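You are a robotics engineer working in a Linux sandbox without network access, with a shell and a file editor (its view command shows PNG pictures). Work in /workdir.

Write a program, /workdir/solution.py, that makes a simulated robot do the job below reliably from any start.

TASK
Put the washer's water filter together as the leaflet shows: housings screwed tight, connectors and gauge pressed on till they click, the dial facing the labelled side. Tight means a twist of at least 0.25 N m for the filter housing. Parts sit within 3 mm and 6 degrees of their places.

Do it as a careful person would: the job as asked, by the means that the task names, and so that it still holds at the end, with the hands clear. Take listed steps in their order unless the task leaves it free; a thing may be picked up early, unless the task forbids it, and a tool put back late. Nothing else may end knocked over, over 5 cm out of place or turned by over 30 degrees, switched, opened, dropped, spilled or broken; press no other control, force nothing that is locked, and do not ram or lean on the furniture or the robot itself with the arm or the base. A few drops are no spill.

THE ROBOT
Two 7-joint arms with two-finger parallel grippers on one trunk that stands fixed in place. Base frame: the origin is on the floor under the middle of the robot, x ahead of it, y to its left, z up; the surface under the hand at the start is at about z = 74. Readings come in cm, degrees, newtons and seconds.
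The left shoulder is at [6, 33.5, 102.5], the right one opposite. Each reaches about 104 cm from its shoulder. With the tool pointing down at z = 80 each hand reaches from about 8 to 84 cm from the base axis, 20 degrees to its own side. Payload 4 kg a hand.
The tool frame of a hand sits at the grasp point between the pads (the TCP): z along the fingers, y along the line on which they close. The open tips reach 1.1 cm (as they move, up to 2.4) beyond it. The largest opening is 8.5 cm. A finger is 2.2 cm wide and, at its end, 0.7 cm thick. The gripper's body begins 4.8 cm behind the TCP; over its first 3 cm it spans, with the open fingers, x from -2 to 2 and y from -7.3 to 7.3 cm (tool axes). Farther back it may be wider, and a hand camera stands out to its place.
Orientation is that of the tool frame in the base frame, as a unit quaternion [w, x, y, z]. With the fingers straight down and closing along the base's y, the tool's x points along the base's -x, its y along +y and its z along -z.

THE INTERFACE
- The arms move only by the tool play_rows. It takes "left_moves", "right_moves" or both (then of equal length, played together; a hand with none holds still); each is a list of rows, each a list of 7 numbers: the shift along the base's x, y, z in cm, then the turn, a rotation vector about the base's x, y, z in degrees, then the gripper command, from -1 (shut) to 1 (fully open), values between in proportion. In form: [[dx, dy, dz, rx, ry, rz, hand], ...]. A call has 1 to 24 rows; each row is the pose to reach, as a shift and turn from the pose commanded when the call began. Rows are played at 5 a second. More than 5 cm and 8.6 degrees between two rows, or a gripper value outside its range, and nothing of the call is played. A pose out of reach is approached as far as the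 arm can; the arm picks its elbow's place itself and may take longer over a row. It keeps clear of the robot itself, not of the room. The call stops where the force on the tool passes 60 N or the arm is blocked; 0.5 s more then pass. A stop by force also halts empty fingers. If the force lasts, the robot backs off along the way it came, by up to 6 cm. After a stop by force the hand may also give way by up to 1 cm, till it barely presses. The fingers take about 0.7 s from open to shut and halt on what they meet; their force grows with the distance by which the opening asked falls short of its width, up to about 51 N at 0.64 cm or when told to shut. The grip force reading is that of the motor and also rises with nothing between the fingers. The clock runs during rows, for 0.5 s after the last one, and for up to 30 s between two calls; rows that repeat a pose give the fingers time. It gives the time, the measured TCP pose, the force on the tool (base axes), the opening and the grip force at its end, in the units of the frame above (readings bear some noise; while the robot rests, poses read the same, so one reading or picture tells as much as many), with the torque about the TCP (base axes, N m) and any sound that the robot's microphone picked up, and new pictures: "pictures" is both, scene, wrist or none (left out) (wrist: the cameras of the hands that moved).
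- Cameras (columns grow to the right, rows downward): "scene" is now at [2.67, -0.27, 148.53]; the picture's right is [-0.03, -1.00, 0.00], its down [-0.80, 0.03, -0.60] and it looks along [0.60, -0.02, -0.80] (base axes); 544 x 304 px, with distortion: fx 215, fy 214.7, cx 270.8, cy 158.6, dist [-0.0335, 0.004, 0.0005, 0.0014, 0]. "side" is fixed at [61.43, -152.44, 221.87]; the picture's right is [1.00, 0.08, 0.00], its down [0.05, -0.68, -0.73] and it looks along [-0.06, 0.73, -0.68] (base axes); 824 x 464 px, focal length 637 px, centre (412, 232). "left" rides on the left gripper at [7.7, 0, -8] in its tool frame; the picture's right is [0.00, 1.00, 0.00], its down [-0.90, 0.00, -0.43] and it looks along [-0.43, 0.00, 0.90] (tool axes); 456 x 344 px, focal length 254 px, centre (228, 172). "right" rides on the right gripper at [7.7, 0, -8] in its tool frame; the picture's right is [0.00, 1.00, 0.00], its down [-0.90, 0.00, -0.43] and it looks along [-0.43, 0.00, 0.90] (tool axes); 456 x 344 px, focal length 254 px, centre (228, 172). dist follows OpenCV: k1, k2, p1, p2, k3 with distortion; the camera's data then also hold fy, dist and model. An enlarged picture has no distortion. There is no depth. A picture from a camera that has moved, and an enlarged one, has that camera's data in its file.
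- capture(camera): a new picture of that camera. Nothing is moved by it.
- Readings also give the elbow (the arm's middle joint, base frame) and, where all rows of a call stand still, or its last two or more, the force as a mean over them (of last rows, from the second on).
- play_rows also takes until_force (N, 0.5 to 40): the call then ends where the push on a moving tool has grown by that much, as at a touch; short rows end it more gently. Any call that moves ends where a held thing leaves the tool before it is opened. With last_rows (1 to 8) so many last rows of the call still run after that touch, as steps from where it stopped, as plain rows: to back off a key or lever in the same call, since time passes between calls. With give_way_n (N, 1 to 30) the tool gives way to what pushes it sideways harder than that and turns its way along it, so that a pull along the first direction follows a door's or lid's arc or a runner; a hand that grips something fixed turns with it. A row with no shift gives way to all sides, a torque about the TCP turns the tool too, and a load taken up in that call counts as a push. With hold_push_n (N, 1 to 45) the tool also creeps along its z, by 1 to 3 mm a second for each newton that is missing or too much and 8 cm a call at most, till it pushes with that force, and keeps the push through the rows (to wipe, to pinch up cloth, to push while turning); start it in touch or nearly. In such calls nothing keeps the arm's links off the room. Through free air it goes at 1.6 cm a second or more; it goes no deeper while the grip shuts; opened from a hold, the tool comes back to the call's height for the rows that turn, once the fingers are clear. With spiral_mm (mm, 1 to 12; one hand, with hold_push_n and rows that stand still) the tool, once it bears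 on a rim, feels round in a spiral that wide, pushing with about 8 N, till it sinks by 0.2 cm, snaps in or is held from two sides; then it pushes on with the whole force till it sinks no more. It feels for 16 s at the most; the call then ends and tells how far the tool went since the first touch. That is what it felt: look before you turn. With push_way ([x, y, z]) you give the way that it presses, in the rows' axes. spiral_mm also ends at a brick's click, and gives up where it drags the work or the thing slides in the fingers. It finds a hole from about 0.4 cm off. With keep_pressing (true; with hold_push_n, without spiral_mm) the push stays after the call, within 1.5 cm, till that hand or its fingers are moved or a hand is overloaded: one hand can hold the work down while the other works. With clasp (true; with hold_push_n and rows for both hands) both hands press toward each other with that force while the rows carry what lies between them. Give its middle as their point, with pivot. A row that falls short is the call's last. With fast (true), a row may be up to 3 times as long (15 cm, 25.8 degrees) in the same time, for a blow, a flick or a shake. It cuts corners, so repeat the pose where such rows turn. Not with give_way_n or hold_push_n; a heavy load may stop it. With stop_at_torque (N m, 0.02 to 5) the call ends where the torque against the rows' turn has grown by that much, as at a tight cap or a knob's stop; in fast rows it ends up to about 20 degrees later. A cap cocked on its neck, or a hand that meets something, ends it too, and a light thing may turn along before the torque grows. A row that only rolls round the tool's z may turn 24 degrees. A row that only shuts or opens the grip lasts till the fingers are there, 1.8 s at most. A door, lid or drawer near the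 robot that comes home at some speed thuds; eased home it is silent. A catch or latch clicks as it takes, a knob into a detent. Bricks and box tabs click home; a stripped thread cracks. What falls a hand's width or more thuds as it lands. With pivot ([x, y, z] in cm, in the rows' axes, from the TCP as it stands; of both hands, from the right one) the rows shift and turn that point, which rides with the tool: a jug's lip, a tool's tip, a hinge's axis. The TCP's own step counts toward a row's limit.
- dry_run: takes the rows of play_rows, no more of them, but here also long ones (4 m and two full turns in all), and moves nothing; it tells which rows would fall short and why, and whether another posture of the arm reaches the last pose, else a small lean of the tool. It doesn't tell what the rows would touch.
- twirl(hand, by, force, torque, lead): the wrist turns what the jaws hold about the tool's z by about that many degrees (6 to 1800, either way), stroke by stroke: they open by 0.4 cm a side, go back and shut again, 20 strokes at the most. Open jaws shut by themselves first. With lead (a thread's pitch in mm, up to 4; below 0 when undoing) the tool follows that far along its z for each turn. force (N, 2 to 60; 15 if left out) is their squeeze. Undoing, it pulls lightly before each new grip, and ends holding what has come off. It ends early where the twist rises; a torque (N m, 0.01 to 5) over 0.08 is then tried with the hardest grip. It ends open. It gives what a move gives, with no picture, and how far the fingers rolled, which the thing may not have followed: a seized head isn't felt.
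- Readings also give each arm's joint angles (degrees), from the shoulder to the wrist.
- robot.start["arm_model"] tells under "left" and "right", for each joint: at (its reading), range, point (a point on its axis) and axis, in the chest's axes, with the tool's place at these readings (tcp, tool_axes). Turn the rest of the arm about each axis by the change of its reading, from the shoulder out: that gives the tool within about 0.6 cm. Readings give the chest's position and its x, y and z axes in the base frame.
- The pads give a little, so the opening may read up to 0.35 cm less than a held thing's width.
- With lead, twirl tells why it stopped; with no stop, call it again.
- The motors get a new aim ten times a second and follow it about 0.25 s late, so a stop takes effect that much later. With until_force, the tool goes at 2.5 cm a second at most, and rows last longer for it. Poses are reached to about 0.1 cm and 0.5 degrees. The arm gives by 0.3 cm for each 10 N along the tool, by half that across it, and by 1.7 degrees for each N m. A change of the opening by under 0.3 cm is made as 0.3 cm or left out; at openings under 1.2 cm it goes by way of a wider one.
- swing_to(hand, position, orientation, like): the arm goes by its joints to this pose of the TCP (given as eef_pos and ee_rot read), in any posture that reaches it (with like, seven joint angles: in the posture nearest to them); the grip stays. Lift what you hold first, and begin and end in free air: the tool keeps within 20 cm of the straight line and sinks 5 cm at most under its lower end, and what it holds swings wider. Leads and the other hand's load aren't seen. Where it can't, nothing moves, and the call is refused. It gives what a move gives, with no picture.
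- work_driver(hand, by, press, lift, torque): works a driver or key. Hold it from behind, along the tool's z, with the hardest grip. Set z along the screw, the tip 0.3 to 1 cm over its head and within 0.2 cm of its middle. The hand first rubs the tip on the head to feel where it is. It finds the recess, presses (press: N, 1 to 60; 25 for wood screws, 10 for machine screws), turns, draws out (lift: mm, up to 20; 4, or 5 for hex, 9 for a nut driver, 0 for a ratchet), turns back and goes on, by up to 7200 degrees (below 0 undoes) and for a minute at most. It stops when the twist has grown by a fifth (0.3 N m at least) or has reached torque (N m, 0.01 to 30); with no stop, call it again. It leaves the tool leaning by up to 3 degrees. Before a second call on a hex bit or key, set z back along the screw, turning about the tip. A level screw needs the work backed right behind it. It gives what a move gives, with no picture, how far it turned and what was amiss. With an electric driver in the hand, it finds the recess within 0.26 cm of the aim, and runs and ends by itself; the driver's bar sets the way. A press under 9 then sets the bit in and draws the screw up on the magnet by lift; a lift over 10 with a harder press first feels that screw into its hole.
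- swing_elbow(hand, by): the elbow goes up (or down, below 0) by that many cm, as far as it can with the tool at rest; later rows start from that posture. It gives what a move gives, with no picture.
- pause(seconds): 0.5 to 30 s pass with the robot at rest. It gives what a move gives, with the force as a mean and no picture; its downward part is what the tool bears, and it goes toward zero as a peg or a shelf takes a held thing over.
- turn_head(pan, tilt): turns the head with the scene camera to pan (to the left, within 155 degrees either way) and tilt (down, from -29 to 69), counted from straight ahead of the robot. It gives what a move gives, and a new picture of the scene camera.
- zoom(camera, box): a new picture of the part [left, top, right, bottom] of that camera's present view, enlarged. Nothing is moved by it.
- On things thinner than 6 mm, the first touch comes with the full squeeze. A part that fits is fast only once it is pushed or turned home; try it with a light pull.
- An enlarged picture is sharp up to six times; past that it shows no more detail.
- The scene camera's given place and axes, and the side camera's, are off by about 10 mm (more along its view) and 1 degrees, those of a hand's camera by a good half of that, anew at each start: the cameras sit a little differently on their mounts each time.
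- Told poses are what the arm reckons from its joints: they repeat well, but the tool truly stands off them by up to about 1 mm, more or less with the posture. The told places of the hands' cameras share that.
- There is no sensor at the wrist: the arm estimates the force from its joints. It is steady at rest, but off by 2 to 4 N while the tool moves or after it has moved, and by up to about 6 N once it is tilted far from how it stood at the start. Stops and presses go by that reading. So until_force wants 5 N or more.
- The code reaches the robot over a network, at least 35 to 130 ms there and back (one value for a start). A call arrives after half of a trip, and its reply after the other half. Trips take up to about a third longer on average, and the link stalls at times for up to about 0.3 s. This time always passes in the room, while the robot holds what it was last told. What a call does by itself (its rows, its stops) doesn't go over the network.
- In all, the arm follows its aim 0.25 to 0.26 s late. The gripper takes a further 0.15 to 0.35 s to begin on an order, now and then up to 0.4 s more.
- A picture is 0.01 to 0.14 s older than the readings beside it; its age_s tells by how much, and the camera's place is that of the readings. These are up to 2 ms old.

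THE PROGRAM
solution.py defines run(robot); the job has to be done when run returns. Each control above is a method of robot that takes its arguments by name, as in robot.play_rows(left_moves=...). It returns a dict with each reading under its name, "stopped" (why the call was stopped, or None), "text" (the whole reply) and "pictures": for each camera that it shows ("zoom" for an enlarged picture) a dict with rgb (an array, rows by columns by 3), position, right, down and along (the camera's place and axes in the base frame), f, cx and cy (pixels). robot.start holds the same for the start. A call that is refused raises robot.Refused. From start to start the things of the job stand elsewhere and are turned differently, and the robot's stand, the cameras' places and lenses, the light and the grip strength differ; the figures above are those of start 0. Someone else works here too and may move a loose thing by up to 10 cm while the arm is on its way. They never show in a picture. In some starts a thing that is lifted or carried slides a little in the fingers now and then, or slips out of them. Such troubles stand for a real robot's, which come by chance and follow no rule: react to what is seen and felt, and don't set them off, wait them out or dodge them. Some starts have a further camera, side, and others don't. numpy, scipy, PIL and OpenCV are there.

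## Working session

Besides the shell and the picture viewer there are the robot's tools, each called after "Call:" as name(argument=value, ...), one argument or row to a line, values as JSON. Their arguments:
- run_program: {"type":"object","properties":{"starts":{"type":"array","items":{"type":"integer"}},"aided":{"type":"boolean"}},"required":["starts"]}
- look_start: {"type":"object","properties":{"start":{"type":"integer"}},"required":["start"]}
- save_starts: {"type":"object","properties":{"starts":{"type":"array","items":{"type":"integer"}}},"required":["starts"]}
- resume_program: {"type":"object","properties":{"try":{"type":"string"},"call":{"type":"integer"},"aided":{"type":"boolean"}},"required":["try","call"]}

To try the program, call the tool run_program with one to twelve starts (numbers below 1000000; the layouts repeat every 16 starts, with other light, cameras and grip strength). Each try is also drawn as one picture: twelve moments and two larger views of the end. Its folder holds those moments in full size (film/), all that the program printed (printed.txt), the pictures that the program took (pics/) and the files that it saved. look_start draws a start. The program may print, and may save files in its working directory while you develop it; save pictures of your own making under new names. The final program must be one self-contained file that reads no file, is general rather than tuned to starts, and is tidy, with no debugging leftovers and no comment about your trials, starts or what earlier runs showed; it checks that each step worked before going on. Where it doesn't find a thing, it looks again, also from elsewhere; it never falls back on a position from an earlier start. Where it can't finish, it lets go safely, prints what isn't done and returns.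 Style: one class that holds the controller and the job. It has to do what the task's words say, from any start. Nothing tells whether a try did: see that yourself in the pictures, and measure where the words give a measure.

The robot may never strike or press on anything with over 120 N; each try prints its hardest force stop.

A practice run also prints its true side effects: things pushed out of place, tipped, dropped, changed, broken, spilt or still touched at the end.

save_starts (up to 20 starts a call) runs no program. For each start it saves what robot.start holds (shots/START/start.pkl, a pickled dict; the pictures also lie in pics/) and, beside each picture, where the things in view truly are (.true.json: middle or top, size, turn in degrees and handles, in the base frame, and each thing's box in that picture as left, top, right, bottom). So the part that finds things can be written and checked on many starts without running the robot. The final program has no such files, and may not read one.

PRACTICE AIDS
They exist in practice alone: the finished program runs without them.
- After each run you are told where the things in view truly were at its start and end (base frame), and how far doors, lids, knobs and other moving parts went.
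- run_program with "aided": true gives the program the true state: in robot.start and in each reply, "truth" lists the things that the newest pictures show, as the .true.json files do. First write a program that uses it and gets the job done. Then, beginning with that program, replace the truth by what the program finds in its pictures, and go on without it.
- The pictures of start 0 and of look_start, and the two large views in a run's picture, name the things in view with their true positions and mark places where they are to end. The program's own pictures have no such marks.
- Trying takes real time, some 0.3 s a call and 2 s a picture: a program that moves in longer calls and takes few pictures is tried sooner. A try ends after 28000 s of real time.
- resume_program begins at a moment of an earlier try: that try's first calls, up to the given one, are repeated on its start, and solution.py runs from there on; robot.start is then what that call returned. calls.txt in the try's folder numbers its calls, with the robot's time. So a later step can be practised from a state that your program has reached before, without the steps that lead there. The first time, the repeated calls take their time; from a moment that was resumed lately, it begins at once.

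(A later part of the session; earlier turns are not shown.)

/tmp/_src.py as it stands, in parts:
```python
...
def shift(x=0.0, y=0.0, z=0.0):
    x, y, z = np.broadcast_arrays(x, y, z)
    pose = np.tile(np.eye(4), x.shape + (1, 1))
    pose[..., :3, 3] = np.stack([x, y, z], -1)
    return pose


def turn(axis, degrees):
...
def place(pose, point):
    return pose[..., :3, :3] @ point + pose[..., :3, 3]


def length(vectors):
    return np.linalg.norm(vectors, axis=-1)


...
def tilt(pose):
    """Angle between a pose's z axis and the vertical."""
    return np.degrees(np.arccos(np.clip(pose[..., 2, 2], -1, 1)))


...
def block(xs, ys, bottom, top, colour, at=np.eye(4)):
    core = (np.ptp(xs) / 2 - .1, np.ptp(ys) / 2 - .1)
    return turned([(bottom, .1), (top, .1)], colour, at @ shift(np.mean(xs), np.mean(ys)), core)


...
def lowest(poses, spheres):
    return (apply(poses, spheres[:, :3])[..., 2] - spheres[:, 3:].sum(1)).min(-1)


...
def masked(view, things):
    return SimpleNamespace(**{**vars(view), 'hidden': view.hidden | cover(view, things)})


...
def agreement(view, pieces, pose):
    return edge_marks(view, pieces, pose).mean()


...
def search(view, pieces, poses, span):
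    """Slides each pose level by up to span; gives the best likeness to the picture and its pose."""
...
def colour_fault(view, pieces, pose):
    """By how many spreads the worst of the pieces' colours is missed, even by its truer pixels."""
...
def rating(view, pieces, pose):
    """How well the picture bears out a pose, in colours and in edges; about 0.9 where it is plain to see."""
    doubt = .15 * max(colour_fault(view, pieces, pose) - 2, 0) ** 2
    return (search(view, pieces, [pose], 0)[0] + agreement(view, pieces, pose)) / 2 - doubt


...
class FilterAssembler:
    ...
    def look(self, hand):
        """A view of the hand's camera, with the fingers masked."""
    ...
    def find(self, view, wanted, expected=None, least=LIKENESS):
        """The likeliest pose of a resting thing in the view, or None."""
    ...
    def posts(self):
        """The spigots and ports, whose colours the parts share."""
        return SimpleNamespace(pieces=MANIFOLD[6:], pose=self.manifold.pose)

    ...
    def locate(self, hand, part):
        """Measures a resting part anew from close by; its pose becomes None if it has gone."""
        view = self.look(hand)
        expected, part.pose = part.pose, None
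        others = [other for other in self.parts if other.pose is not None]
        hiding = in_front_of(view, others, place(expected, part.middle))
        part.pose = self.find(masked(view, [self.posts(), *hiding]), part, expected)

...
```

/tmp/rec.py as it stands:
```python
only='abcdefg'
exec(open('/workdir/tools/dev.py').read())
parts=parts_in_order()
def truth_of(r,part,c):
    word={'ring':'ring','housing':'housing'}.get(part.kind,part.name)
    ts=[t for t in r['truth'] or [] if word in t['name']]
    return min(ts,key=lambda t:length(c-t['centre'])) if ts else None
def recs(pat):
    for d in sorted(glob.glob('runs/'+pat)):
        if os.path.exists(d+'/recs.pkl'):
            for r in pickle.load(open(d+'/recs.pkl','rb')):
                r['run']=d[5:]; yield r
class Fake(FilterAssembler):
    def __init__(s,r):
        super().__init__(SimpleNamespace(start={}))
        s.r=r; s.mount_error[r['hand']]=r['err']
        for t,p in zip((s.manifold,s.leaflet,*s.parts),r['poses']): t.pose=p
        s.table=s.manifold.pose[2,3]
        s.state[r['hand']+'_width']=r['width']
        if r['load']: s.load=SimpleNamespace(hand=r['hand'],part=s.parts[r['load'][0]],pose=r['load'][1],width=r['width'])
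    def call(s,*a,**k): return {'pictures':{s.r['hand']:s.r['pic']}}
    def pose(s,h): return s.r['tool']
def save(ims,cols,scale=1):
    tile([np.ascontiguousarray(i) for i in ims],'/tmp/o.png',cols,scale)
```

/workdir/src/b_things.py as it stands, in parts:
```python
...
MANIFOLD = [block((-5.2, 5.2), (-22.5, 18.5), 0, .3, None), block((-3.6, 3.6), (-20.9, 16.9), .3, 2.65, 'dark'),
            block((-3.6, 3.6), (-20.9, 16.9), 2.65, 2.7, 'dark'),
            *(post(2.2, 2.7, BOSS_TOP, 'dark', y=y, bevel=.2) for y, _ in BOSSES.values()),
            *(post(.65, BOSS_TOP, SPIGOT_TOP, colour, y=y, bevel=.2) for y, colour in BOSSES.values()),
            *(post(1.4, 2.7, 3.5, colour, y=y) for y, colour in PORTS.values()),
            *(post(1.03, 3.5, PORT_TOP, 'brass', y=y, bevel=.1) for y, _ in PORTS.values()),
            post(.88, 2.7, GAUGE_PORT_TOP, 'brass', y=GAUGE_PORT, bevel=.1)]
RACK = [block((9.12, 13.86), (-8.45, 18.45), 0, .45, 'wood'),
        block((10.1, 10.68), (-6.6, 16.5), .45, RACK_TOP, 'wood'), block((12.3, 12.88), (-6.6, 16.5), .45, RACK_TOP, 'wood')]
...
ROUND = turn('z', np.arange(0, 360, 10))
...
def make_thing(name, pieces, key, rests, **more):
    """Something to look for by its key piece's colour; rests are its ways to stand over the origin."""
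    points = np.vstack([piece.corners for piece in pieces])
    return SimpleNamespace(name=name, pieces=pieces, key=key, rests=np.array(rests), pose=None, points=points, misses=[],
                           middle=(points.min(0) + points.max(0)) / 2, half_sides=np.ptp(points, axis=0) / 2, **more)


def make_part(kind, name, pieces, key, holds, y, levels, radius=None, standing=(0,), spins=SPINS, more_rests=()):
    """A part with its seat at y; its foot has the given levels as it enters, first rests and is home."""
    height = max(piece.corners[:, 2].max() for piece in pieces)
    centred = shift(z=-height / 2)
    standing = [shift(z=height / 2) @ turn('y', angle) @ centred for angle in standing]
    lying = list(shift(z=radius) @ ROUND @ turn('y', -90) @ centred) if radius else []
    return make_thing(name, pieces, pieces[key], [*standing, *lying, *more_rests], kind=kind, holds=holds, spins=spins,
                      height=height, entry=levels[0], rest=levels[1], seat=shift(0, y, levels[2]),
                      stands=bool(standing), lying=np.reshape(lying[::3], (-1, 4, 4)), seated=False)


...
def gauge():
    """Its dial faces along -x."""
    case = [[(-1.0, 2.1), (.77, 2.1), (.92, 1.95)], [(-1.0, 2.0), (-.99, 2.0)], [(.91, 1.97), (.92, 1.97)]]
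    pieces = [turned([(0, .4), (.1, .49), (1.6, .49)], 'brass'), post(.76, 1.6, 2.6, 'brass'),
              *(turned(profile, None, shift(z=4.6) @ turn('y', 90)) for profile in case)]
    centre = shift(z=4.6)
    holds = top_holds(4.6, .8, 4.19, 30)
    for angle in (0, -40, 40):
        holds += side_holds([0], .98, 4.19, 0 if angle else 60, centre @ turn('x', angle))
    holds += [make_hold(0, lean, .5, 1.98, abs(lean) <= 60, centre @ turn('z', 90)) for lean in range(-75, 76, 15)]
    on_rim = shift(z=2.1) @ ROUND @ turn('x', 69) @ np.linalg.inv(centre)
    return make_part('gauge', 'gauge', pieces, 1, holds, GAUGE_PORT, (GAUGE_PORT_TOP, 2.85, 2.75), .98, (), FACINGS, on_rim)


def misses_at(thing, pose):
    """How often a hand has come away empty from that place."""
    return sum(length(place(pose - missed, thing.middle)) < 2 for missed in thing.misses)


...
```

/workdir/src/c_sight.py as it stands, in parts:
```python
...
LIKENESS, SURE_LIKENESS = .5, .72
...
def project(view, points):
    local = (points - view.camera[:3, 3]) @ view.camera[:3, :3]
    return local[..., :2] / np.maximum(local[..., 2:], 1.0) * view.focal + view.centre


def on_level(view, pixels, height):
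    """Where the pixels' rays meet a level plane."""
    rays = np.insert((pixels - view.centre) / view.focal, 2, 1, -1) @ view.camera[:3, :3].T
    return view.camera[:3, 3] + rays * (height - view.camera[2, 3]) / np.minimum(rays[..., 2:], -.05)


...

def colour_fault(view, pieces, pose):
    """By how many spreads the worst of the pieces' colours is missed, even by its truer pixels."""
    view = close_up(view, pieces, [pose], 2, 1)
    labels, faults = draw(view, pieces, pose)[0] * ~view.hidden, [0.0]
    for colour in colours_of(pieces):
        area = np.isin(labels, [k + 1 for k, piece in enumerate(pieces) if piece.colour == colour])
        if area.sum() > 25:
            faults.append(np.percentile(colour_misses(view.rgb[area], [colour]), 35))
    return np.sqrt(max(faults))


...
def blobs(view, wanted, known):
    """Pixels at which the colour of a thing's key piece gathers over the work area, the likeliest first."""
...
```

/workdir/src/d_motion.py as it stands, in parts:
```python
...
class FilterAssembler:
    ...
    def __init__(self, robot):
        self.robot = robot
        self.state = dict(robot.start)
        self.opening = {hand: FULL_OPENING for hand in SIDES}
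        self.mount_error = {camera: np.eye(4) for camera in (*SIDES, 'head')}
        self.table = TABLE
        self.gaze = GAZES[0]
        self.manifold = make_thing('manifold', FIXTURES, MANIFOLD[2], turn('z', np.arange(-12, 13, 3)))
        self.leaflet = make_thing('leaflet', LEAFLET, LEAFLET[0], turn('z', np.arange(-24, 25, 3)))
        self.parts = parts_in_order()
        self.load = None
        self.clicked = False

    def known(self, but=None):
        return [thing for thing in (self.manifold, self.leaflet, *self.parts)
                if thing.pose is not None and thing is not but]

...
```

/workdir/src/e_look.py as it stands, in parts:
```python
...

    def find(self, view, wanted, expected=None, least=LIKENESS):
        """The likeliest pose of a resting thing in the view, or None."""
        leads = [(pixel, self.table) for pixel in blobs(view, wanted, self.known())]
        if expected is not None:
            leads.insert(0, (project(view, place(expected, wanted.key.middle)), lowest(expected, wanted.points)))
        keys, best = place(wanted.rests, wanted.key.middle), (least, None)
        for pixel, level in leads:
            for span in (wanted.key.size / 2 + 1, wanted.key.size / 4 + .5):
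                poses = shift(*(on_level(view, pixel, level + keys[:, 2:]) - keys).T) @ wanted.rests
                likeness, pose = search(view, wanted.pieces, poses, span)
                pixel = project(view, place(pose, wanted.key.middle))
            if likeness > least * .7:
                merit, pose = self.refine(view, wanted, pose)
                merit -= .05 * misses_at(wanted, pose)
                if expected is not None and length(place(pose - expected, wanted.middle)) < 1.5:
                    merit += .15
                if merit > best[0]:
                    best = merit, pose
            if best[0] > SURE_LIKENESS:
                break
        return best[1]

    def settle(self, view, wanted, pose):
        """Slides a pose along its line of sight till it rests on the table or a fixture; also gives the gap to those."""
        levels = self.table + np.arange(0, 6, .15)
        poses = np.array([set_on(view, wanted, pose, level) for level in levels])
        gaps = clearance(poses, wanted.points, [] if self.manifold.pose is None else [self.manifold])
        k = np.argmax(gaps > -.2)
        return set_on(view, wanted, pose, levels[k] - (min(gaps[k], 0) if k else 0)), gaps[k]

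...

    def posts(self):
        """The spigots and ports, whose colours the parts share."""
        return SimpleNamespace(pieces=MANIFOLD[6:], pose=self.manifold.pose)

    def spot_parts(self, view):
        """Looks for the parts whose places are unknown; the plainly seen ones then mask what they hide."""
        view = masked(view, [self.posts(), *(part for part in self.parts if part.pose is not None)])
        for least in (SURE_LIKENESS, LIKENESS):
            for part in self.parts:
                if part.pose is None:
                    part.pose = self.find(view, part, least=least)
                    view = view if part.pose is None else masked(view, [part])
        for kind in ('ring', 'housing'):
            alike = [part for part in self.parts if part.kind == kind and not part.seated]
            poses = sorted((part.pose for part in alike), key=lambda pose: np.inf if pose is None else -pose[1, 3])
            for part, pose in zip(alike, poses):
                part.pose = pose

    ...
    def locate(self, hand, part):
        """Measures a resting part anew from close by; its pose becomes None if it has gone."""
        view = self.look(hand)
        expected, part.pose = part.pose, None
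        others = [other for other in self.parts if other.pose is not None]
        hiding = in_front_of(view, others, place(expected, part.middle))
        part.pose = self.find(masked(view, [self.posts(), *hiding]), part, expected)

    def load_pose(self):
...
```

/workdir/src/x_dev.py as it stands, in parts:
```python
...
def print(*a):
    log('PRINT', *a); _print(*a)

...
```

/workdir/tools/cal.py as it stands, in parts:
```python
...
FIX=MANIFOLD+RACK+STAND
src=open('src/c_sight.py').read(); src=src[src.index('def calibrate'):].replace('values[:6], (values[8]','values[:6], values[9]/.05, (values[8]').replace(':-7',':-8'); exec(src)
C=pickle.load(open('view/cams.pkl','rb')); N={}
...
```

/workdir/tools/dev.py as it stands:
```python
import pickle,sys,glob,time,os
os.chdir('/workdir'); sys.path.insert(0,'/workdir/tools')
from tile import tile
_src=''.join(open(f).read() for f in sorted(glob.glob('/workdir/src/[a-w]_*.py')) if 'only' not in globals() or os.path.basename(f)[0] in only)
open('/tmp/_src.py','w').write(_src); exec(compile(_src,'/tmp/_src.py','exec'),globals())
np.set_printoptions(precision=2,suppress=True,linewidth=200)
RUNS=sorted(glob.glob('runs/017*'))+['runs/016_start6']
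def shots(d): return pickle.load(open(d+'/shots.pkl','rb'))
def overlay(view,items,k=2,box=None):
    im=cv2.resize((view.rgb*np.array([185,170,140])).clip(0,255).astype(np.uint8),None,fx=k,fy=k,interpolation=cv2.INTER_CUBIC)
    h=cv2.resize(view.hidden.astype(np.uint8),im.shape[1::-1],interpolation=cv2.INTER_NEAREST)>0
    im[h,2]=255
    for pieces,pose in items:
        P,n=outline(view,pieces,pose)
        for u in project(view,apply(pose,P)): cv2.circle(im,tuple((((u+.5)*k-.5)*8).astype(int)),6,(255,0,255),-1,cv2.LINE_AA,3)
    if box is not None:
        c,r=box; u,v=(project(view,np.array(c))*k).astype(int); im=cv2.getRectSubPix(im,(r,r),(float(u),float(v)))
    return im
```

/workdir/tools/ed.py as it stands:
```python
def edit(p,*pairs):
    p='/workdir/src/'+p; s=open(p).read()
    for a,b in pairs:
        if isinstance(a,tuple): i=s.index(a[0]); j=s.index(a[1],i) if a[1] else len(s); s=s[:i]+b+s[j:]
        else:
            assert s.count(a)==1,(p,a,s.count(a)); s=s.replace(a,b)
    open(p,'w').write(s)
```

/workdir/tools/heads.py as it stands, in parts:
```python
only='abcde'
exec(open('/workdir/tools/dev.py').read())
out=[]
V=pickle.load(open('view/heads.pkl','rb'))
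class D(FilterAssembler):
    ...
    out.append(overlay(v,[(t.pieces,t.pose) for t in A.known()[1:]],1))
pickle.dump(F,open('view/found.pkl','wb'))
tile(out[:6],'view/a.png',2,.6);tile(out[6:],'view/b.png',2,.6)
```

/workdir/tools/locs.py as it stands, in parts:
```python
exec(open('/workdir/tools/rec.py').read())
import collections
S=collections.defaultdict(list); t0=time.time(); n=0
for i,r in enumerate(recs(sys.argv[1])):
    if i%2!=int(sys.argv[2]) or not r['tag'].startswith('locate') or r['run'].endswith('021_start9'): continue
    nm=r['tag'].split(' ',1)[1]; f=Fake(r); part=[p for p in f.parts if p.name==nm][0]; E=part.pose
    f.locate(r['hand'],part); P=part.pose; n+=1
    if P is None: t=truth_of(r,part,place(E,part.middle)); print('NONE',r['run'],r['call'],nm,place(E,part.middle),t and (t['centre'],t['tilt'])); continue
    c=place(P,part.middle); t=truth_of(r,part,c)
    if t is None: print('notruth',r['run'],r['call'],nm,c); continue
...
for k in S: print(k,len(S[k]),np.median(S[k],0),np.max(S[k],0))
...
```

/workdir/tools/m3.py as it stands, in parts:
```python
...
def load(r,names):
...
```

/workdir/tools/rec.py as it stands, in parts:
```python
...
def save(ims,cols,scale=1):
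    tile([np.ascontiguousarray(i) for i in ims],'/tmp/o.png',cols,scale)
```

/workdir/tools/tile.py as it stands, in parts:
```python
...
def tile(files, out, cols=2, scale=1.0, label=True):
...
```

```bash
cd /workdir && cat > /tmp/t1.py <<'EOF'
only='abcde'
exec(open('/workdir/tools/dev.py').read())
V=pickle.load(open('view/heads.pkl','rb'))
class D(FilterAssembler):
    def refine(self,view,wanted,pose):
        r=super().refine(view,wanted,pose); self.c.append((r,view)); return r
ims=[]
for d in ['runs/017_start17','runs/017_start20','runs/017_start29','runs/017_start24']:
    v,M,truth,err=V[d]
    A=D(SimpleNamespace(start={})); A.c=[]; A.manifold.pose=M
    g=A.parts[-1]; vv=masked(v,[A.posts()])
    A.find(vv,g,least=.5)
    t=[t for t in truth if 'gauge' in t['name']][0]
    seen=[]
    for (m,P),_ in sorted(A.c,key=lambda x:-x[0][0]):
        c=place(P,g.middle)
        if any(length(c-s)<1 for s in seen): continue
        seen.append(c)
        if len(seen)>4: break
        print(d,round(m,2),c-t['centre'],'tilt',round(tilt(P)),'search',round(search(vv,g.pieces,[P],0)[0],2),'agree',round(agreement(vv,g.pieces,P),2),'fault',round(colour_fault(vv,g.pieces,P),1))
        ims.append(overlay(vv,[(g.pieces,P)],2,(c,260)))
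    while len(ims)%4: ims.append(np.zeros_like(ims[0]))
tile(ims,'/tmp/o.png',4,1)
EOF
python /tmp/t1.py
```

```text
runs/017_start17 0.64 [-0.09  0.08 -0.04] tilt 90 search 0.71 agree 0.57 fault 1.2
runs/017_start17 0.51 [31.54 -6.98 -0.04] tilt 90 search 0.69 agree 0.38 fault 2.4
runs/017_start17 0.21 [ 25.14 -22.04   0.65] tilt 69 search 0.28 agree 0.14 fault 0.0
runs/017_start17 -0.07 [31.21 -5.68  0.65] tilt 69 search 0.17 agree 0.33 fault 3.4
runs/017_start20 0.52 [-28.17   9.75  -0.54] tilt 90 search 0.61 agree 0.48 fault 2.4
runs/017_start20 0.39 [-28.38   8.69  -0.54] tilt 90 search 0.54 agree 0.44 fault 2.8
runs/017_start29 0.59 [-0.16  0.1   0.16] tilt 90 search 0.64 agree 0.53 fault 1.2
runs/017_start29 0.54 [18.05 16.94 -0.14] tilt 90 search 0.7 agree 0.42 fault 2.3
runs/017_start29 0.34 [-20.6   -7.06   0.55] tilt 69 search 0.58 agree 0.12 fault 2.3
runs/017_start24 0.64 [ 0.03 -0.01 -0.04] tilt 90 search 0.72 agree 0.56 fault 1.3
runs/017_start24 0.53 [-12.61  21.27   0.14] tilt 78 search 0.63 agree 0.54 fault 2.5
runs/017_start24 0.36 [-21.08   4.62   0.65] tilt 69 search 0.61 agree 0.14 fault 2.3
runs/017_start24 0.32 [-15.01  21.61   0.65] tilt 69 search 0.43 agree 0.24 fault 2.3
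```

View /tmp/o.png

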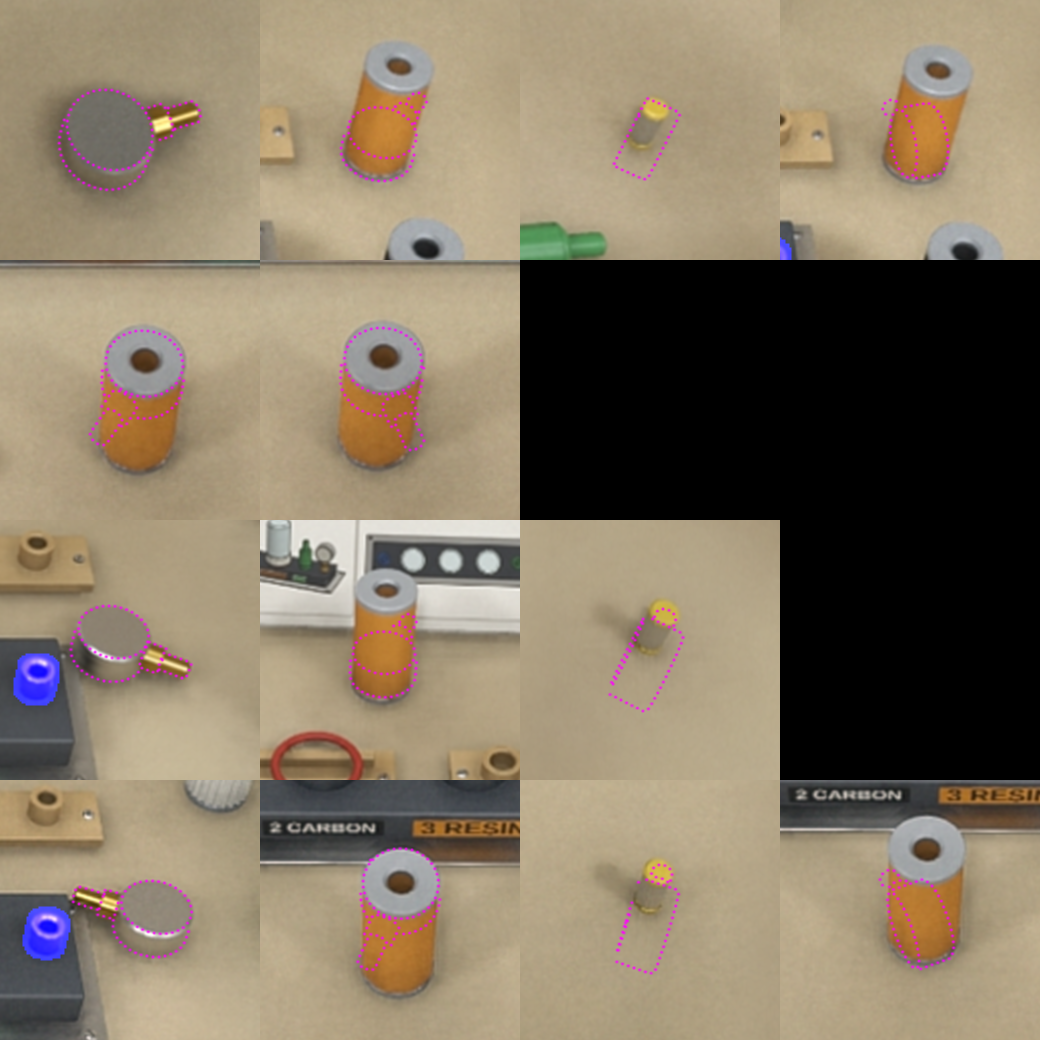

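```bash
cd /workdir && cat > /tmp/t1.py <<'EOF'
only='abcde'
exec(open('/workdir/tools/dev.py').read())
V=pickle.load(open('view/heads.pkl','rb')); F=pickle.load(open('view/found.pkl','rb'))
class D(FilterAssembler):
    def refine(self,view,wanted,pose):
        r=super().refine(view,wanted,pose); self.c.append((r,view)); return r
ims=[]
for d in ['runs/017_start17','runs/017_start20','runs/017_start29','runs/017_start24']:
    v,M,truth,err=V[d]
    A=D(SimpleNamespace(start={})); A.c=[]
    for t,p in zip((A.manifold,A.leaflet,*A.parts),F[d]): t.pose=p
    g=A.parts[-1]; g.pose=None; vv=masked(v,[A.posts(),*A.parts[:-1]])
    A.find(vv,g,least=.5)
    t=[t for t in truth if 'gauge' in t['name']][0]
    seen=[]
    for (m,P),_ in sorted(A.c,key=lambda x:-x[0][0]):
        c=place(P,g.middle)
        if any(length(c-s)<1 for s in seen): continue
        seen.append(c)
        if len(seen)>4: break
        print(d,round(m,2),c-t['centre'],'tilt',round(tilt(P)),'search',round(search(vv,g.pieces,[P],0)[0],2),'agree',round(agreement(vv,g.pieces,P),2),'fault',round(colour_fault(vv,g.pieces,P),1))
        ims.append(overlay(vv,[(g.pieces,P)],2,(c,260)))
    while len(ims)%4: ims.append(np.zeros_like(ims[0]))
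tile(ims,'/tmp/o.png',4,1)
EOF
python /tmp/t1.py
```

```text
runs/017_start17 0.65 [14.71 14.83  2.35] tilt 99 search 0.7 agree 0.66 fault 2.2
runs/017_start17 0.64 [-0.09  0.08 -0.04] tilt 90 search 0.71 agree 0.57 fault 1.2
runs/017_start17 0.1 [ 18.19 -44.14   0.65] tilt 69 search 0.29 agree 0.19 fault 3.0
runs/017_start20 0.6 [-20.26   5.89   1.95] tilt 57 search 0.7 agree 0.55 fault 1.9
runs/017_start20 0.57 [-19.98  10.6    1.73] tilt 86 search 0.67 agree 0.54 fault 1.9
runs/017_start20 0.53 [-20.11  14.21   1.91] tilt 97 search 0.6 agree 0.52 fault 2.0
runs/017_start20 0.49 [-3.63  0.36  0.95] tilt 69 search 0.73 agree 0.25 fault 0.0
runs/017_start29 0.64 [-9.62 17.33  2.14] tilt 96 search 0.68 agree 0.66 fault 2.0
runs/017_start29 0.59 [-0.16  0.1   0.16] tilt 90 search 0.65 agree 0.53 fault 1.2
runs/017_start29 0.54 [-9.73 21.32  2.5 ] tilt 99 search 0.62 agree 0.52 fault 2.0
runs/017_start29 0.24 [-2.63 -0.91  0.55] tilt 69 search 0.3 agree 0.17 fault 1.2
runs/017_start24 0.64 [ 0.03 -0.01 -0.04] tilt 90 search 0.72 agree 0.56 fault 1.3
runs/017_start24 0.62 [-9.48 17.03  2.63] tilt 109 search 0.68 agree 0.61 fault 2.1
runs/017_start24 0.59 [-9.42 15.97  2.42] tilt 59 search 0.7 agree 0.54 fault 1.9
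runs/017_start24 0.33 [-4.9   4.72  4.55] tilt 69 search 0.37 agree 0.28 fault 0.0
```

View /tmp/o.png

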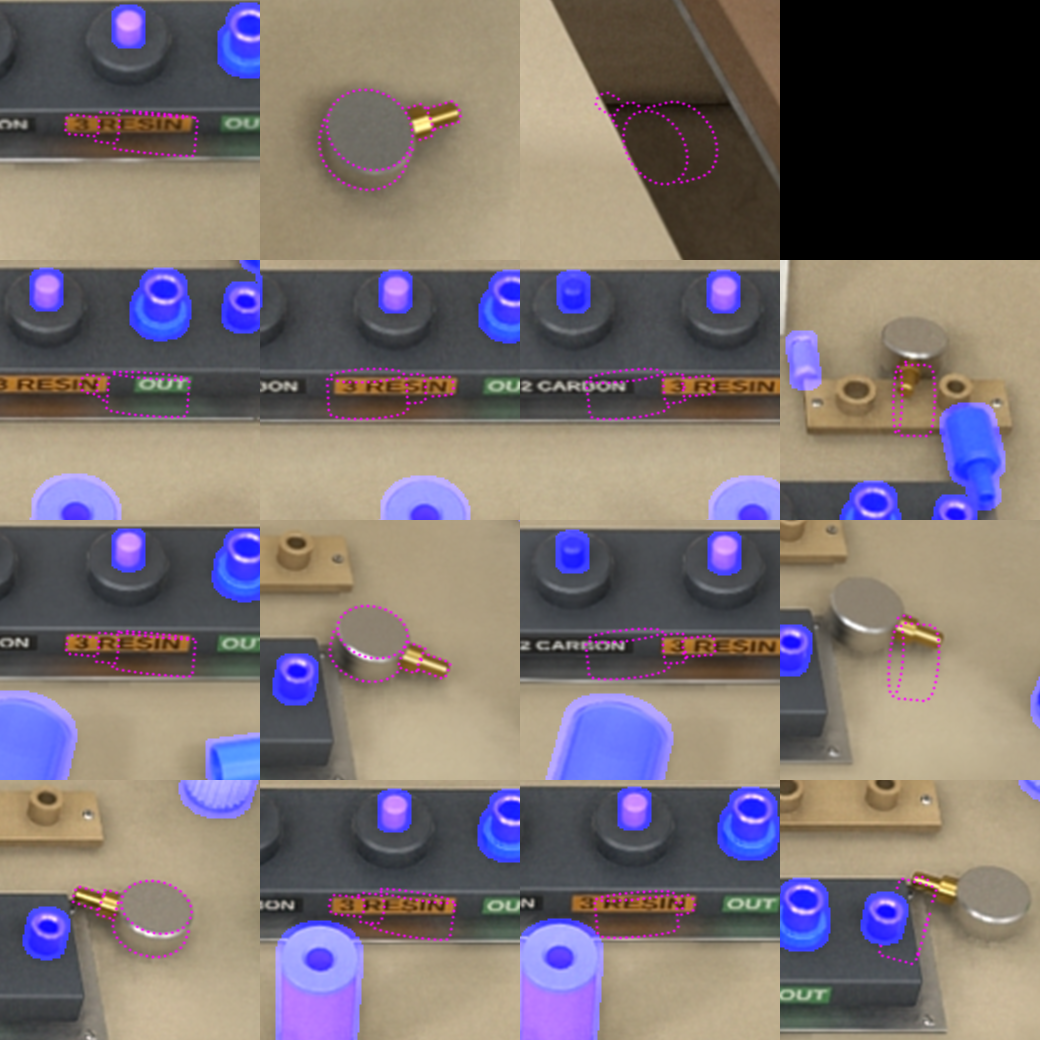

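```bash
cd /workdir && cp -r src bak/024a && cat > /tmp/e.py <<'EOF'
exec(open('/workdir/tools/ed.py').read())
edit('e_look.py',
(('    def find(self','    def settle'),'''    def find(self, view, wanted, expected=None, least=LIKENESS):
        """The likeliest pose of a resting thing in the view, or None."""
        leads = [rough_poses(view, wanted, pixel, self.table) for pixel in blobs(view, wanted, self.known())]
        if expected is not None:
            pixel, level = project(view, place(expected, wanted.key.middle)), lowest(expected, wanted.points)
            leads.insert(0, [search(view, wanted.pieces, expected[None], 1), *rough_poses(view, wanted, pixel, level)])
        best, tried = (least, None), []
        for lead in leads:
            for likeness, rough in sorted(lead, key=lambda guess: -guess[0]):
                if likeness < max(.7 * least, best[0] - .25) or any(np.abs(rough - old).max() < .15 for old in tried):
                    continue
                tried.append(rough)
                merit, pose = self.refine(view, wanted, rough)
                merit -= .05 * misses_at(wanted, pose) + .04 * (lowest(pose, wanted.points) - self.table)
                if expected is not None and length(place(pose - expected, wanted.middle)) < 1.5:
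                    merit += .15
                if merit > best[0]:
                    best = merit, pose
            if best[0] > SURE_LIKENESS:
                break
        return best[1]

'''),
('''    def posts(self):
        """The spigots and ports, whose colours the parts share."""
        return SimpleNamespace(pieces=MANIFOLD[6:], pose=self.manifold.pose)
''','''    def decoys(self):
        """The manifold's spigots, ports and labels, whose colours the parts share."""
        return SimpleNamespace(pieces=MANIFOLD[6:] + LABELS, pose=self.manifold.pose)
'''),
('[self.posts(), *(part for','[self.decoys(), *(part for'),
('''[self.posts(), *hiding]), part, expected)
''','''[self.decoys(), *hiding]), part, expected)
        if part.pose is None:
            part.misses.append(expected)
'''))
edit('c_sight.py',
('def colour_fault(','''def rough_poses(view, wanted, lead, level):
    """For each of a thing's ways to rest, its best likeness and pose with its key piece near the lead pixel."""
    for rests in wanted.rests:
        keys, pixel = place(rests, wanted.key.middle), lead
        for span in (wanted.key.size / 2 + 1, wanted.key.size / 4 + .5):
            poses = shift(*(on_level(view, pixel, level + keys[:, 2:]) - keys).T) @ rests
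            likeness, pose = search(view, wanted.pieces, poses, span)
            pixel = project(view, place(pose, wanted.key.middle))
        yield likeness, pose


def colour_fault('''))
edit('b_things.py',
('RACK = [','LABELS = [block((-3.6, -3.4), (-16.5, 16.5), 1.0, 2.1, None)]\nRACK = ['),
('rests=np.array(rests)','rests=rests'),
('rests are its ways to stand over the origin','each way to rest is a stack of poses'),
('''    standing = [shift(z=height / 2) @ turn('y', angle) @ centred for angle in standing]
    lying = list(shift(z=radius) @ ROUND @ turn('y', -90) @ centred) if radius else []
''','''    standing = [shift(z=height / 2) @ turn('y', [angle]) @ centred for angle in standing]
    lying = [shift(z=radius) @ ROUND @ turn('y', -90) @ centred] if radius else []
'''),
('lying=np.reshape(lying[::3], (-1, 4, 4))','lying=np.reshape(lying, (-1, 4, 4))[::3]'),
("FACINGS, on_rim)","FACINGS, [on_rim])"),
('How often a hand has come away empty from that place.','How often a close look or a grip has come to nothing at that place.'))
edit('d_motion.py',
("turn('z', np.arange(-12, 13, 3)))","[turn('z', np.arange(-12, 13, 3))])"),
("turn('z', np.arange(-24, 25, 3)))","[turn('z', np.arange(-24, 25, 3))])"))
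EOF
python /tmp/e.py && sed -i 's/A.posts()/A.decoys()/' /tmp/t1.py && (python tools/heads.py 2>&1 | cut -c1-300 > /tmp/h.txt &  python /tmp/t1.py; wait; cat /tmp/h.txt)
```

```text
runs/017_start17 0.64 [-0.09  0.08 -0.04] tilt 90 search 0.71 agree 0.57 fault 1.2
runs/017_start20 0.62 [ 0.17 -0.05 -0.3 ] tilt 94 search 0.76 agree 0.55 fault 1.1
runs/017_start20 0.49 [-3.63  0.36  0.95] tilt 69 search 0.73 agree 0.25 fault 0.0
runs/017_start20 0.41 [-20.43  12.08   1.24] tilt 103 search 0.43 agree 0.49 fault 2.4
runs/017_start29 0.59 [-0.16  0.1   0.16] tilt 90 search 0.64 agree 0.53 fault 1.2
runs/017_start29 0.38 [-9.74 19.21  1.77] tilt 100 search 0.41 agree 0.51 fault 2.6
runs/017_start29 0.24 [-2.63 -0.91  0.55] tilt 69 search 0.3 agree 0.17 fault 1.2
runs/017_start29 0.23 [-2.36 -3.36 -0.14] tilt 90 search 0.34 agree 0.13 fault 1.3
runs/017_start24 0.64 [ 0.03 -0.01 -0.04] tilt 90 search 0.72 agree 0.56 fault 1.3
runs/017_start24 0.54 [-0.97  0.34  1.05] tilt 84 search 0.7 agree 0.44 fault 1.3
runs/017_start24 0.33 [-1.23  4.81  2.66] tilt 90 search 0.42 agree 0.24 fault 1.9
runs/017_start24 0.33 [-4.86  4.68  4.5 ] tilt 69 search 0.37 agree 0.29 fault 1.8
runs/017_start16 times 0.3 6.4 leaflet [76.59 -3.23 74.37 -0.17 -0.46 10.5 ]
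    []
    {'sedcar': [0.79, 0.67], 'carcar': [0.98, 0.56], 'strst': [0.77, 0.49], 'inlcon': [0.96, 0.6], 'gau': [0.64, 0.71, 0.38, 0.34, 0.64, 0.71, 0.38, 0.34]}
runs/017_start17 times 0.3 6.6 leaflet [78.86 13.22 74.35 -0.38 -0.51 15.71]
    []
    {'sedcar': [0.86, 0.58], 'houent': [0.89, 0.55], 'strst': [0.74, 0.52], 'inlcon': [0.95, 0.58], 'gau': [0.64, 0.43, 0.4, 0.64, 0.43, 0.4]}
runs/017_start18 times 0.3 8.0 leaflet [87.52 -4.24 74.38  0.51 -0.3  -9.97]
    []
    {'sedcar': [0.92, 0.66], 'carcar': [0.96, 0.67], 'strst': [0.62, 0.62, 0.62, 0.37, 0.62], 'gau': [0.7, 0.44, 0.7, 0.44]}
runs/017_start19 times 0.4 3.8 leaflet [81.2   1.01 74.26 -0.17 -0.31  4.57]
    []
    {'sedcar': [0.93, 0.74], 'houbon': [0.86, 0.49], 'strst': [0.79, 0.37], 'gau': [0.74, 0.61]}
runs/017_start20 times 0.4 11.0 leaflet [79.87 12.1  74.4   0.72 -0.49 -2.16]
    []
    {'sedcar': [0.9, 0.69], 'strst': [0.6, 0.6, 0.6, 0.41, 0.6], 'gau': [0.49, 0.62, 0.4, 0.62, 0.62, 0.25, 0.49, 0.62, 0.41, 0.62, 0.62, 0.25]}
runs/017_start23 times 0.3 3.1 leaflet [84.22 -1.89 74.32 -0.48 -0.32  3.45]
    []
    {'sedcar': [0.88, 0.73], 'carcar': [0.97, 0.55], 'strst': [0.77, 0.56], 'gau': [0.74, 0.45]}
runs/017_start24 times 0.3 8.3 leaflet [86.13 -6.64 74.3  -0.39 -0.31 -0.96]
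    []
    {'sedcar': [0.9, 0.71], 'carcar': [0.85, 0.54], 'strst': [0.78, 0.46], 'gau': [0.64, 0.54, 0.33, 0.64, 0.64, 0.54, 0.33, 0.33, 0.64]}
runs/017_start25 times 0.3 4.1 leaflet [86.48  2.09 74.28  0.38 -0.31 -6.96]
    []
    {'sedcar': [0.93, 0.71], 'strst': [0.78, 0.5], 'gau': [0.62, 0.75]}
runs/017_start26 times 0.4 7.4 leaflet [87.9   6.03 74.23 -0.16 -0.26  8.08]
    []
    {'sedcar': [0.91, 0.75], 'carcar': [0.89, 0.65], 'strst': [0.79, 0.45], 'gau': [0.68, 0.54, 0.54, 0.33, 0.5, 0.33, 0.68, 0.54, 0.54, 0.33, 0.3, 0.46, 0.5, 0.33]}
runs/017_start28 times 0.3 6.3 leaflet [81.4  -1.72 74.2  -0.09 -0.41 -1.87]
    []
    {'sedcar': [0.87, 0.64], 'carcar': [0.96, 0.62], 'strst': [0.77, 0.52], 'gau': [0.69, 0.34, 0.4, 0.69, 0.69, 0.34, 0.29, 0.4, 0.69]}
runs/017_start29 times 0.3 7.7 leaflet [85.82  2.45 74.24  0.12 -0.16 -2.05]
    []
    {'sedcar': [0.89, 0.54], 'carcar': [0.98, 0.64], 'housin': [0.88, 0.54], 'strst': [0.8, 0.49], 'gau': [0.59, 0.24, 0.15, 0.49, 0.59, 0.24, 0.15, 0.23, 0.49, 0.38]}
runs/017_start31 times 0.3 7.2 leaflet [88.27 -5.95 74.28 -0.38 -0.32  7.07]
    []
    {'sedcar': [0.43, 0.89, 0.59], 'carcar': [0.97, 0.6], 'strst': [0.74, 0.45], 'gau': [0.68, 0.42, 0.67, 0.43, 0.68, 0.42, 0.67, 0.43]}
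runs/016_start6 times 0.3 3.1 leaflet [81.76  0.84 74.23  0.17 -0.41 -0.08]
    []
    {'sedcar': [0.93, 0.73], 'carcar': [0.97, 0.66], 'strst': [0.79, 0.61], 'gau': [0.73, 0.49]}
```

View /tmp/o.png

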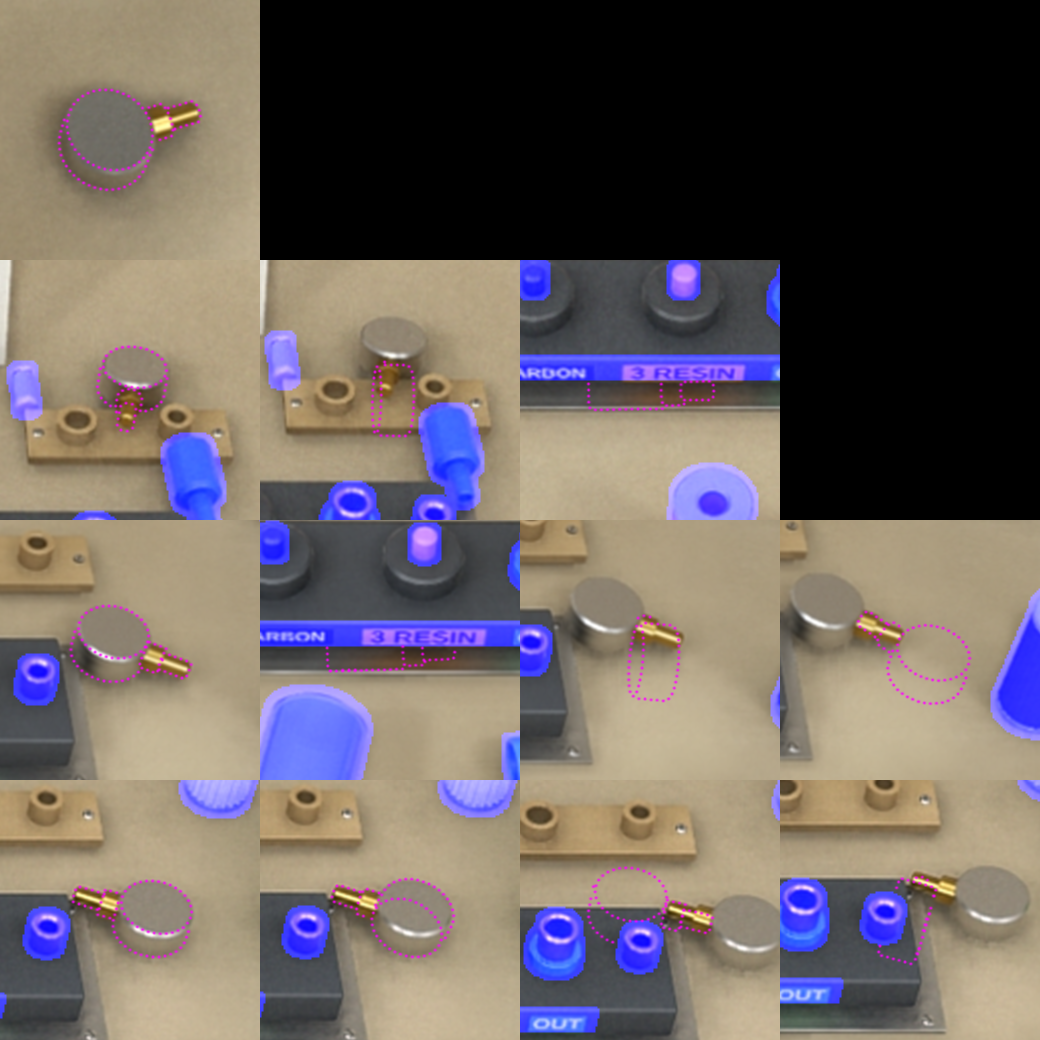

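```bash
cd /workdir && (python tools/locs.py '021*' 0 > /tmp/l0.txt 2>&1 & python tools/locs.py '021*' 1 > /tmp/l1.txt 2>&1; wait; cat /tmp/l0.txt /tmp/l1.txt | cut -c1-200)
```

```text
021_start0 389 gauge [41.58 -5.86 74.99] [ 0.08 -0.46 -0.01] 90 90
021_start1 204 housing of the carbon stage [64.8  35.   78.83] [-0.3  -0.1   0.03] 0 0
021_start10 125 sediment cartridge [ 69.28 -29.34  78.  ] [  1.98 -42.54   2.1 ] 0 90
NONE 021_start10 153 carbon cartridge [57.83 -0.25 80.18] ([61.0, 10.2, 82.3], 0)
NONE 021_start10 175 carbon cartridge [59.17 -9.22 80.18] ([61.0, 10.2, 82.3], 0)
NONE 021_start10 210 carbon cartridge [57.85  0.04 80.18] ([61.0, 10.2, 82.3], 0)
NONE 021_start10 228 carbon cartridge [ 22.04 -22.21  75.88] ([61.0, 10.2, 82.3], 0)
NONE 021_start10 249 carbon cartridge [57.89 -0.32 80.18] ([61.0, 10.2, 82.3], 0)
NONE 021_start10 271 carbon cartridge [59.17 -9.15 80.18] ([61.0, 10.2, 82.3], 0)
021_start13 419 gauge [ 60.32 -28.25  74.96] [ 0.22 -0.25 -0.04] 90 90
NONE 021_start13 559 gauge [ 68.27 -22.11  75.25] ([67.9, -22.0, 75.6], 69)
NONE 021_start13 613 gauge [ 67.72 -21.57  76.2 ] ([68.3, -21.7, 75.6], 69)
NONE 021_start13 639 gauge [ 67.72 -21.56  76.19] ([68.3, -21.7, 75.6], 69)
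ring 19 [0.06 0.06 0.04] [0.11 0.08 0.13]
cartridge 16 [0.08 0.01 0.17] [42.59  2.1  89.85]
housing 37 [0.09 0.02 1.75] [0.31 0.05 2.  ]
connector 28 [0.06 0.01 0.07] [0.19 0.04 0.26]
gauge 11 [0.11 0.04 0.06] [0.46 0.15 3.94]
strainer 10 [0.06 0.01 0.01] [0.22 0.02 0.04]
0.5424058107229379
021_start0 374 gauge [41.58 -5.83 74.99] [ 0.08 -0.43 -0.01] 90 90
NONE 021_start0 404 gauge [41.32 -5.45 74.98] ([41.5, -5.4, 75.0], 90)
NONE 021_start10 145 carbon cartridge [59.17 -9.35 80.18] ([61.0, 10.2, 82.3], 0)
NONE 021_start10 181 carbon cartridge [57.85 -0.41 80.18] ([61.0, 10.2, 82.3], 0)
NONE 021_start10 203 carbon cartridge [59.16 -9.14 80.18] ([61.0, 10.2, 82.3], 0)
NONE 021_start10 243 carbon cartridge [59.17 -9.06 80.18] ([61.0, 10.2, 82.3], 0)
NONE 021_start13 434 gauge [ 60.07 -27.97  74.95] ([60.1, -28.0, 75.0], 90)
NONE 021_start13 544 gauge [ 68.21 -22.09  75.29] ([67.9, -22.0, 75.6], 69)
NONE 021_start13 573 gauge [ 68.12 -22.07  75.33] ([67.9, -22.0, 75.6], 69)
NONE 021_start13 626 gauge [ 67.64 -21.56  76.28] ([68.3, -21.7, 75.6], 69)
NONE 021_start13 652 gauge [ 67.75 -21.59  76.17] ([68.3, -21.7, 75.6], 69)
NONE 021_start4 467 gauge [ 60.01 -28.01  75.05] ([60.0, -28.0, 75.0], 90)
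ring 14 [0.06 0.05 0.05] [0.09 0.07 0.09]
cartridge 17 [0.08 0.01 0.13] [0.13 0.02 0.21]
housing 30 [0.09 0.02 1.76] [0.2  0.05 1.99]
strainer 10 [0.07 0.01 0.02] [0.1  0.02 0.32]
gauge 8 [0.08 0.04 0.06] [0.43 0.13 1.97]
connector 21 [0.06 0.01 0.08] [0.15 0.04 0.27]
0.5956891270371171
```

```bash
cd /workdir && cat > /tmp/t2.py <<'EOF'
exec(open('/workdir/tools/rec.py').read())
class D(Fake):
    def refine(self,view,wanted,pose):
        r=super().refine(view,wanted,pose); self.c.append((r,view)); return r
want={('021_start0',389),('021_start0',404),('021_start13',434),('021_start4',467),('021_start13',559),('021_start13',613),('021_start13',419),('021_start13',544)}
ims=[]
for r in recs('021*'):
    if (r['run'],r['call']) not in want: continue
    f=D(r); f.c=[]; g=f.parts[-1]; E=g.pose; f.locate(r['hand'],g)
    v=f.look(r['hand']); c=place(E,g.middle)
    print(r['run'],r['call'],[round(m,2) for (m,P),_ in f.c], 'E rating',round(rating(v,g.pieces,E),2))
    items=[]
    if f.c:
        (m,P),v=max(f.c,key=lambda x:x[0][0]); items=[(g.pieces,P)]
        print('   search',round(search(v,g.pieces,[P],0)[0],2),'agree',round(agreement(v,g.pieces,P),2),'fault',round(colour_fault(v,g.pieces,P),1))
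    ims.append(overlay(v,items,2,(c,330)))
save(ims,4)
EOF
python /tmp/t2.py
```

```text
021_start0 389 [np.float64(0.39), np.float64(0.39), np.float64(0.17), np.float64(0.06), np.float64(0.13)] E rating 0.24
   search 0.36 agree 0.68 fault 2.9
021_start0 404 [np.float64(0.3), np.float64(0.32), np.float64(0.15), np.float64(0.19), np.float64(0.34), np.float64(0.14)] E rating 0.23
   search 0.38 agree 0.33 fault 2.3
021_start13 419 [np.float64(0.48), np.float64(0.2), np.float64(0.17), np.float64(0.21), np.float64(0.19), np.float64(0.2), np.float64(0.15)] E rating 0.39
   search 0.29 agree 0.66 fault 0.0
021_start13 434 [np.float64(0.31), np.float64(0.2), np.float64(0.15), np.float64(0.12), np.float64(0.35), np.float64(0.18), np.float64(0.37), np.float64(0.31)] E rating 0.32
   search 0.51 agree 0.23 fault 1.6
021_start13 544 [np.float64(0.33), np.float64(0.43), np.float64(0.33), np.float64(0.25), np.float64(0.46), np.float64(0.21), np.float64(0.35), np.float64(0.46), np.float64(0.38), np.float64(0.24), np.float64(-0.5), np.float64(-0.47)] E rating 0.06
   search 0.58 agree 0.41 fault 2.1
021_start13 559 [np.float64(0.41), np.float64(0.24), np.float64(0.2), np.float64(0.33), np.float64(0.2), np.float64(0.33), np.float64(0.37), np.float64(0.34), np.float64(0.35), np.float64(-0.26), np.float64(0.43), np.float64(0.17)] E rating 0.1
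   search 0.57 agree 0.29 fault 1.7
021_start13 613 [np.float64(0.45), np.float64(0.38), np.float64(0.34), np.float64(0.24), np.float64(0.42), np.float64(0.19), np.float64(0.37), np.float64(0.38), np.float64(0.3)] E rating 0.08
   search 0.65 agree 0.31 fault 1.5
021_start4 467 [np.float64(0.14), np.float64(-0.32), np.float64(0.34), np.float64(0.22), np.float64(-0.29)] E rating 0.3
   search 0.46 agree 0.29 fault 0.0
```

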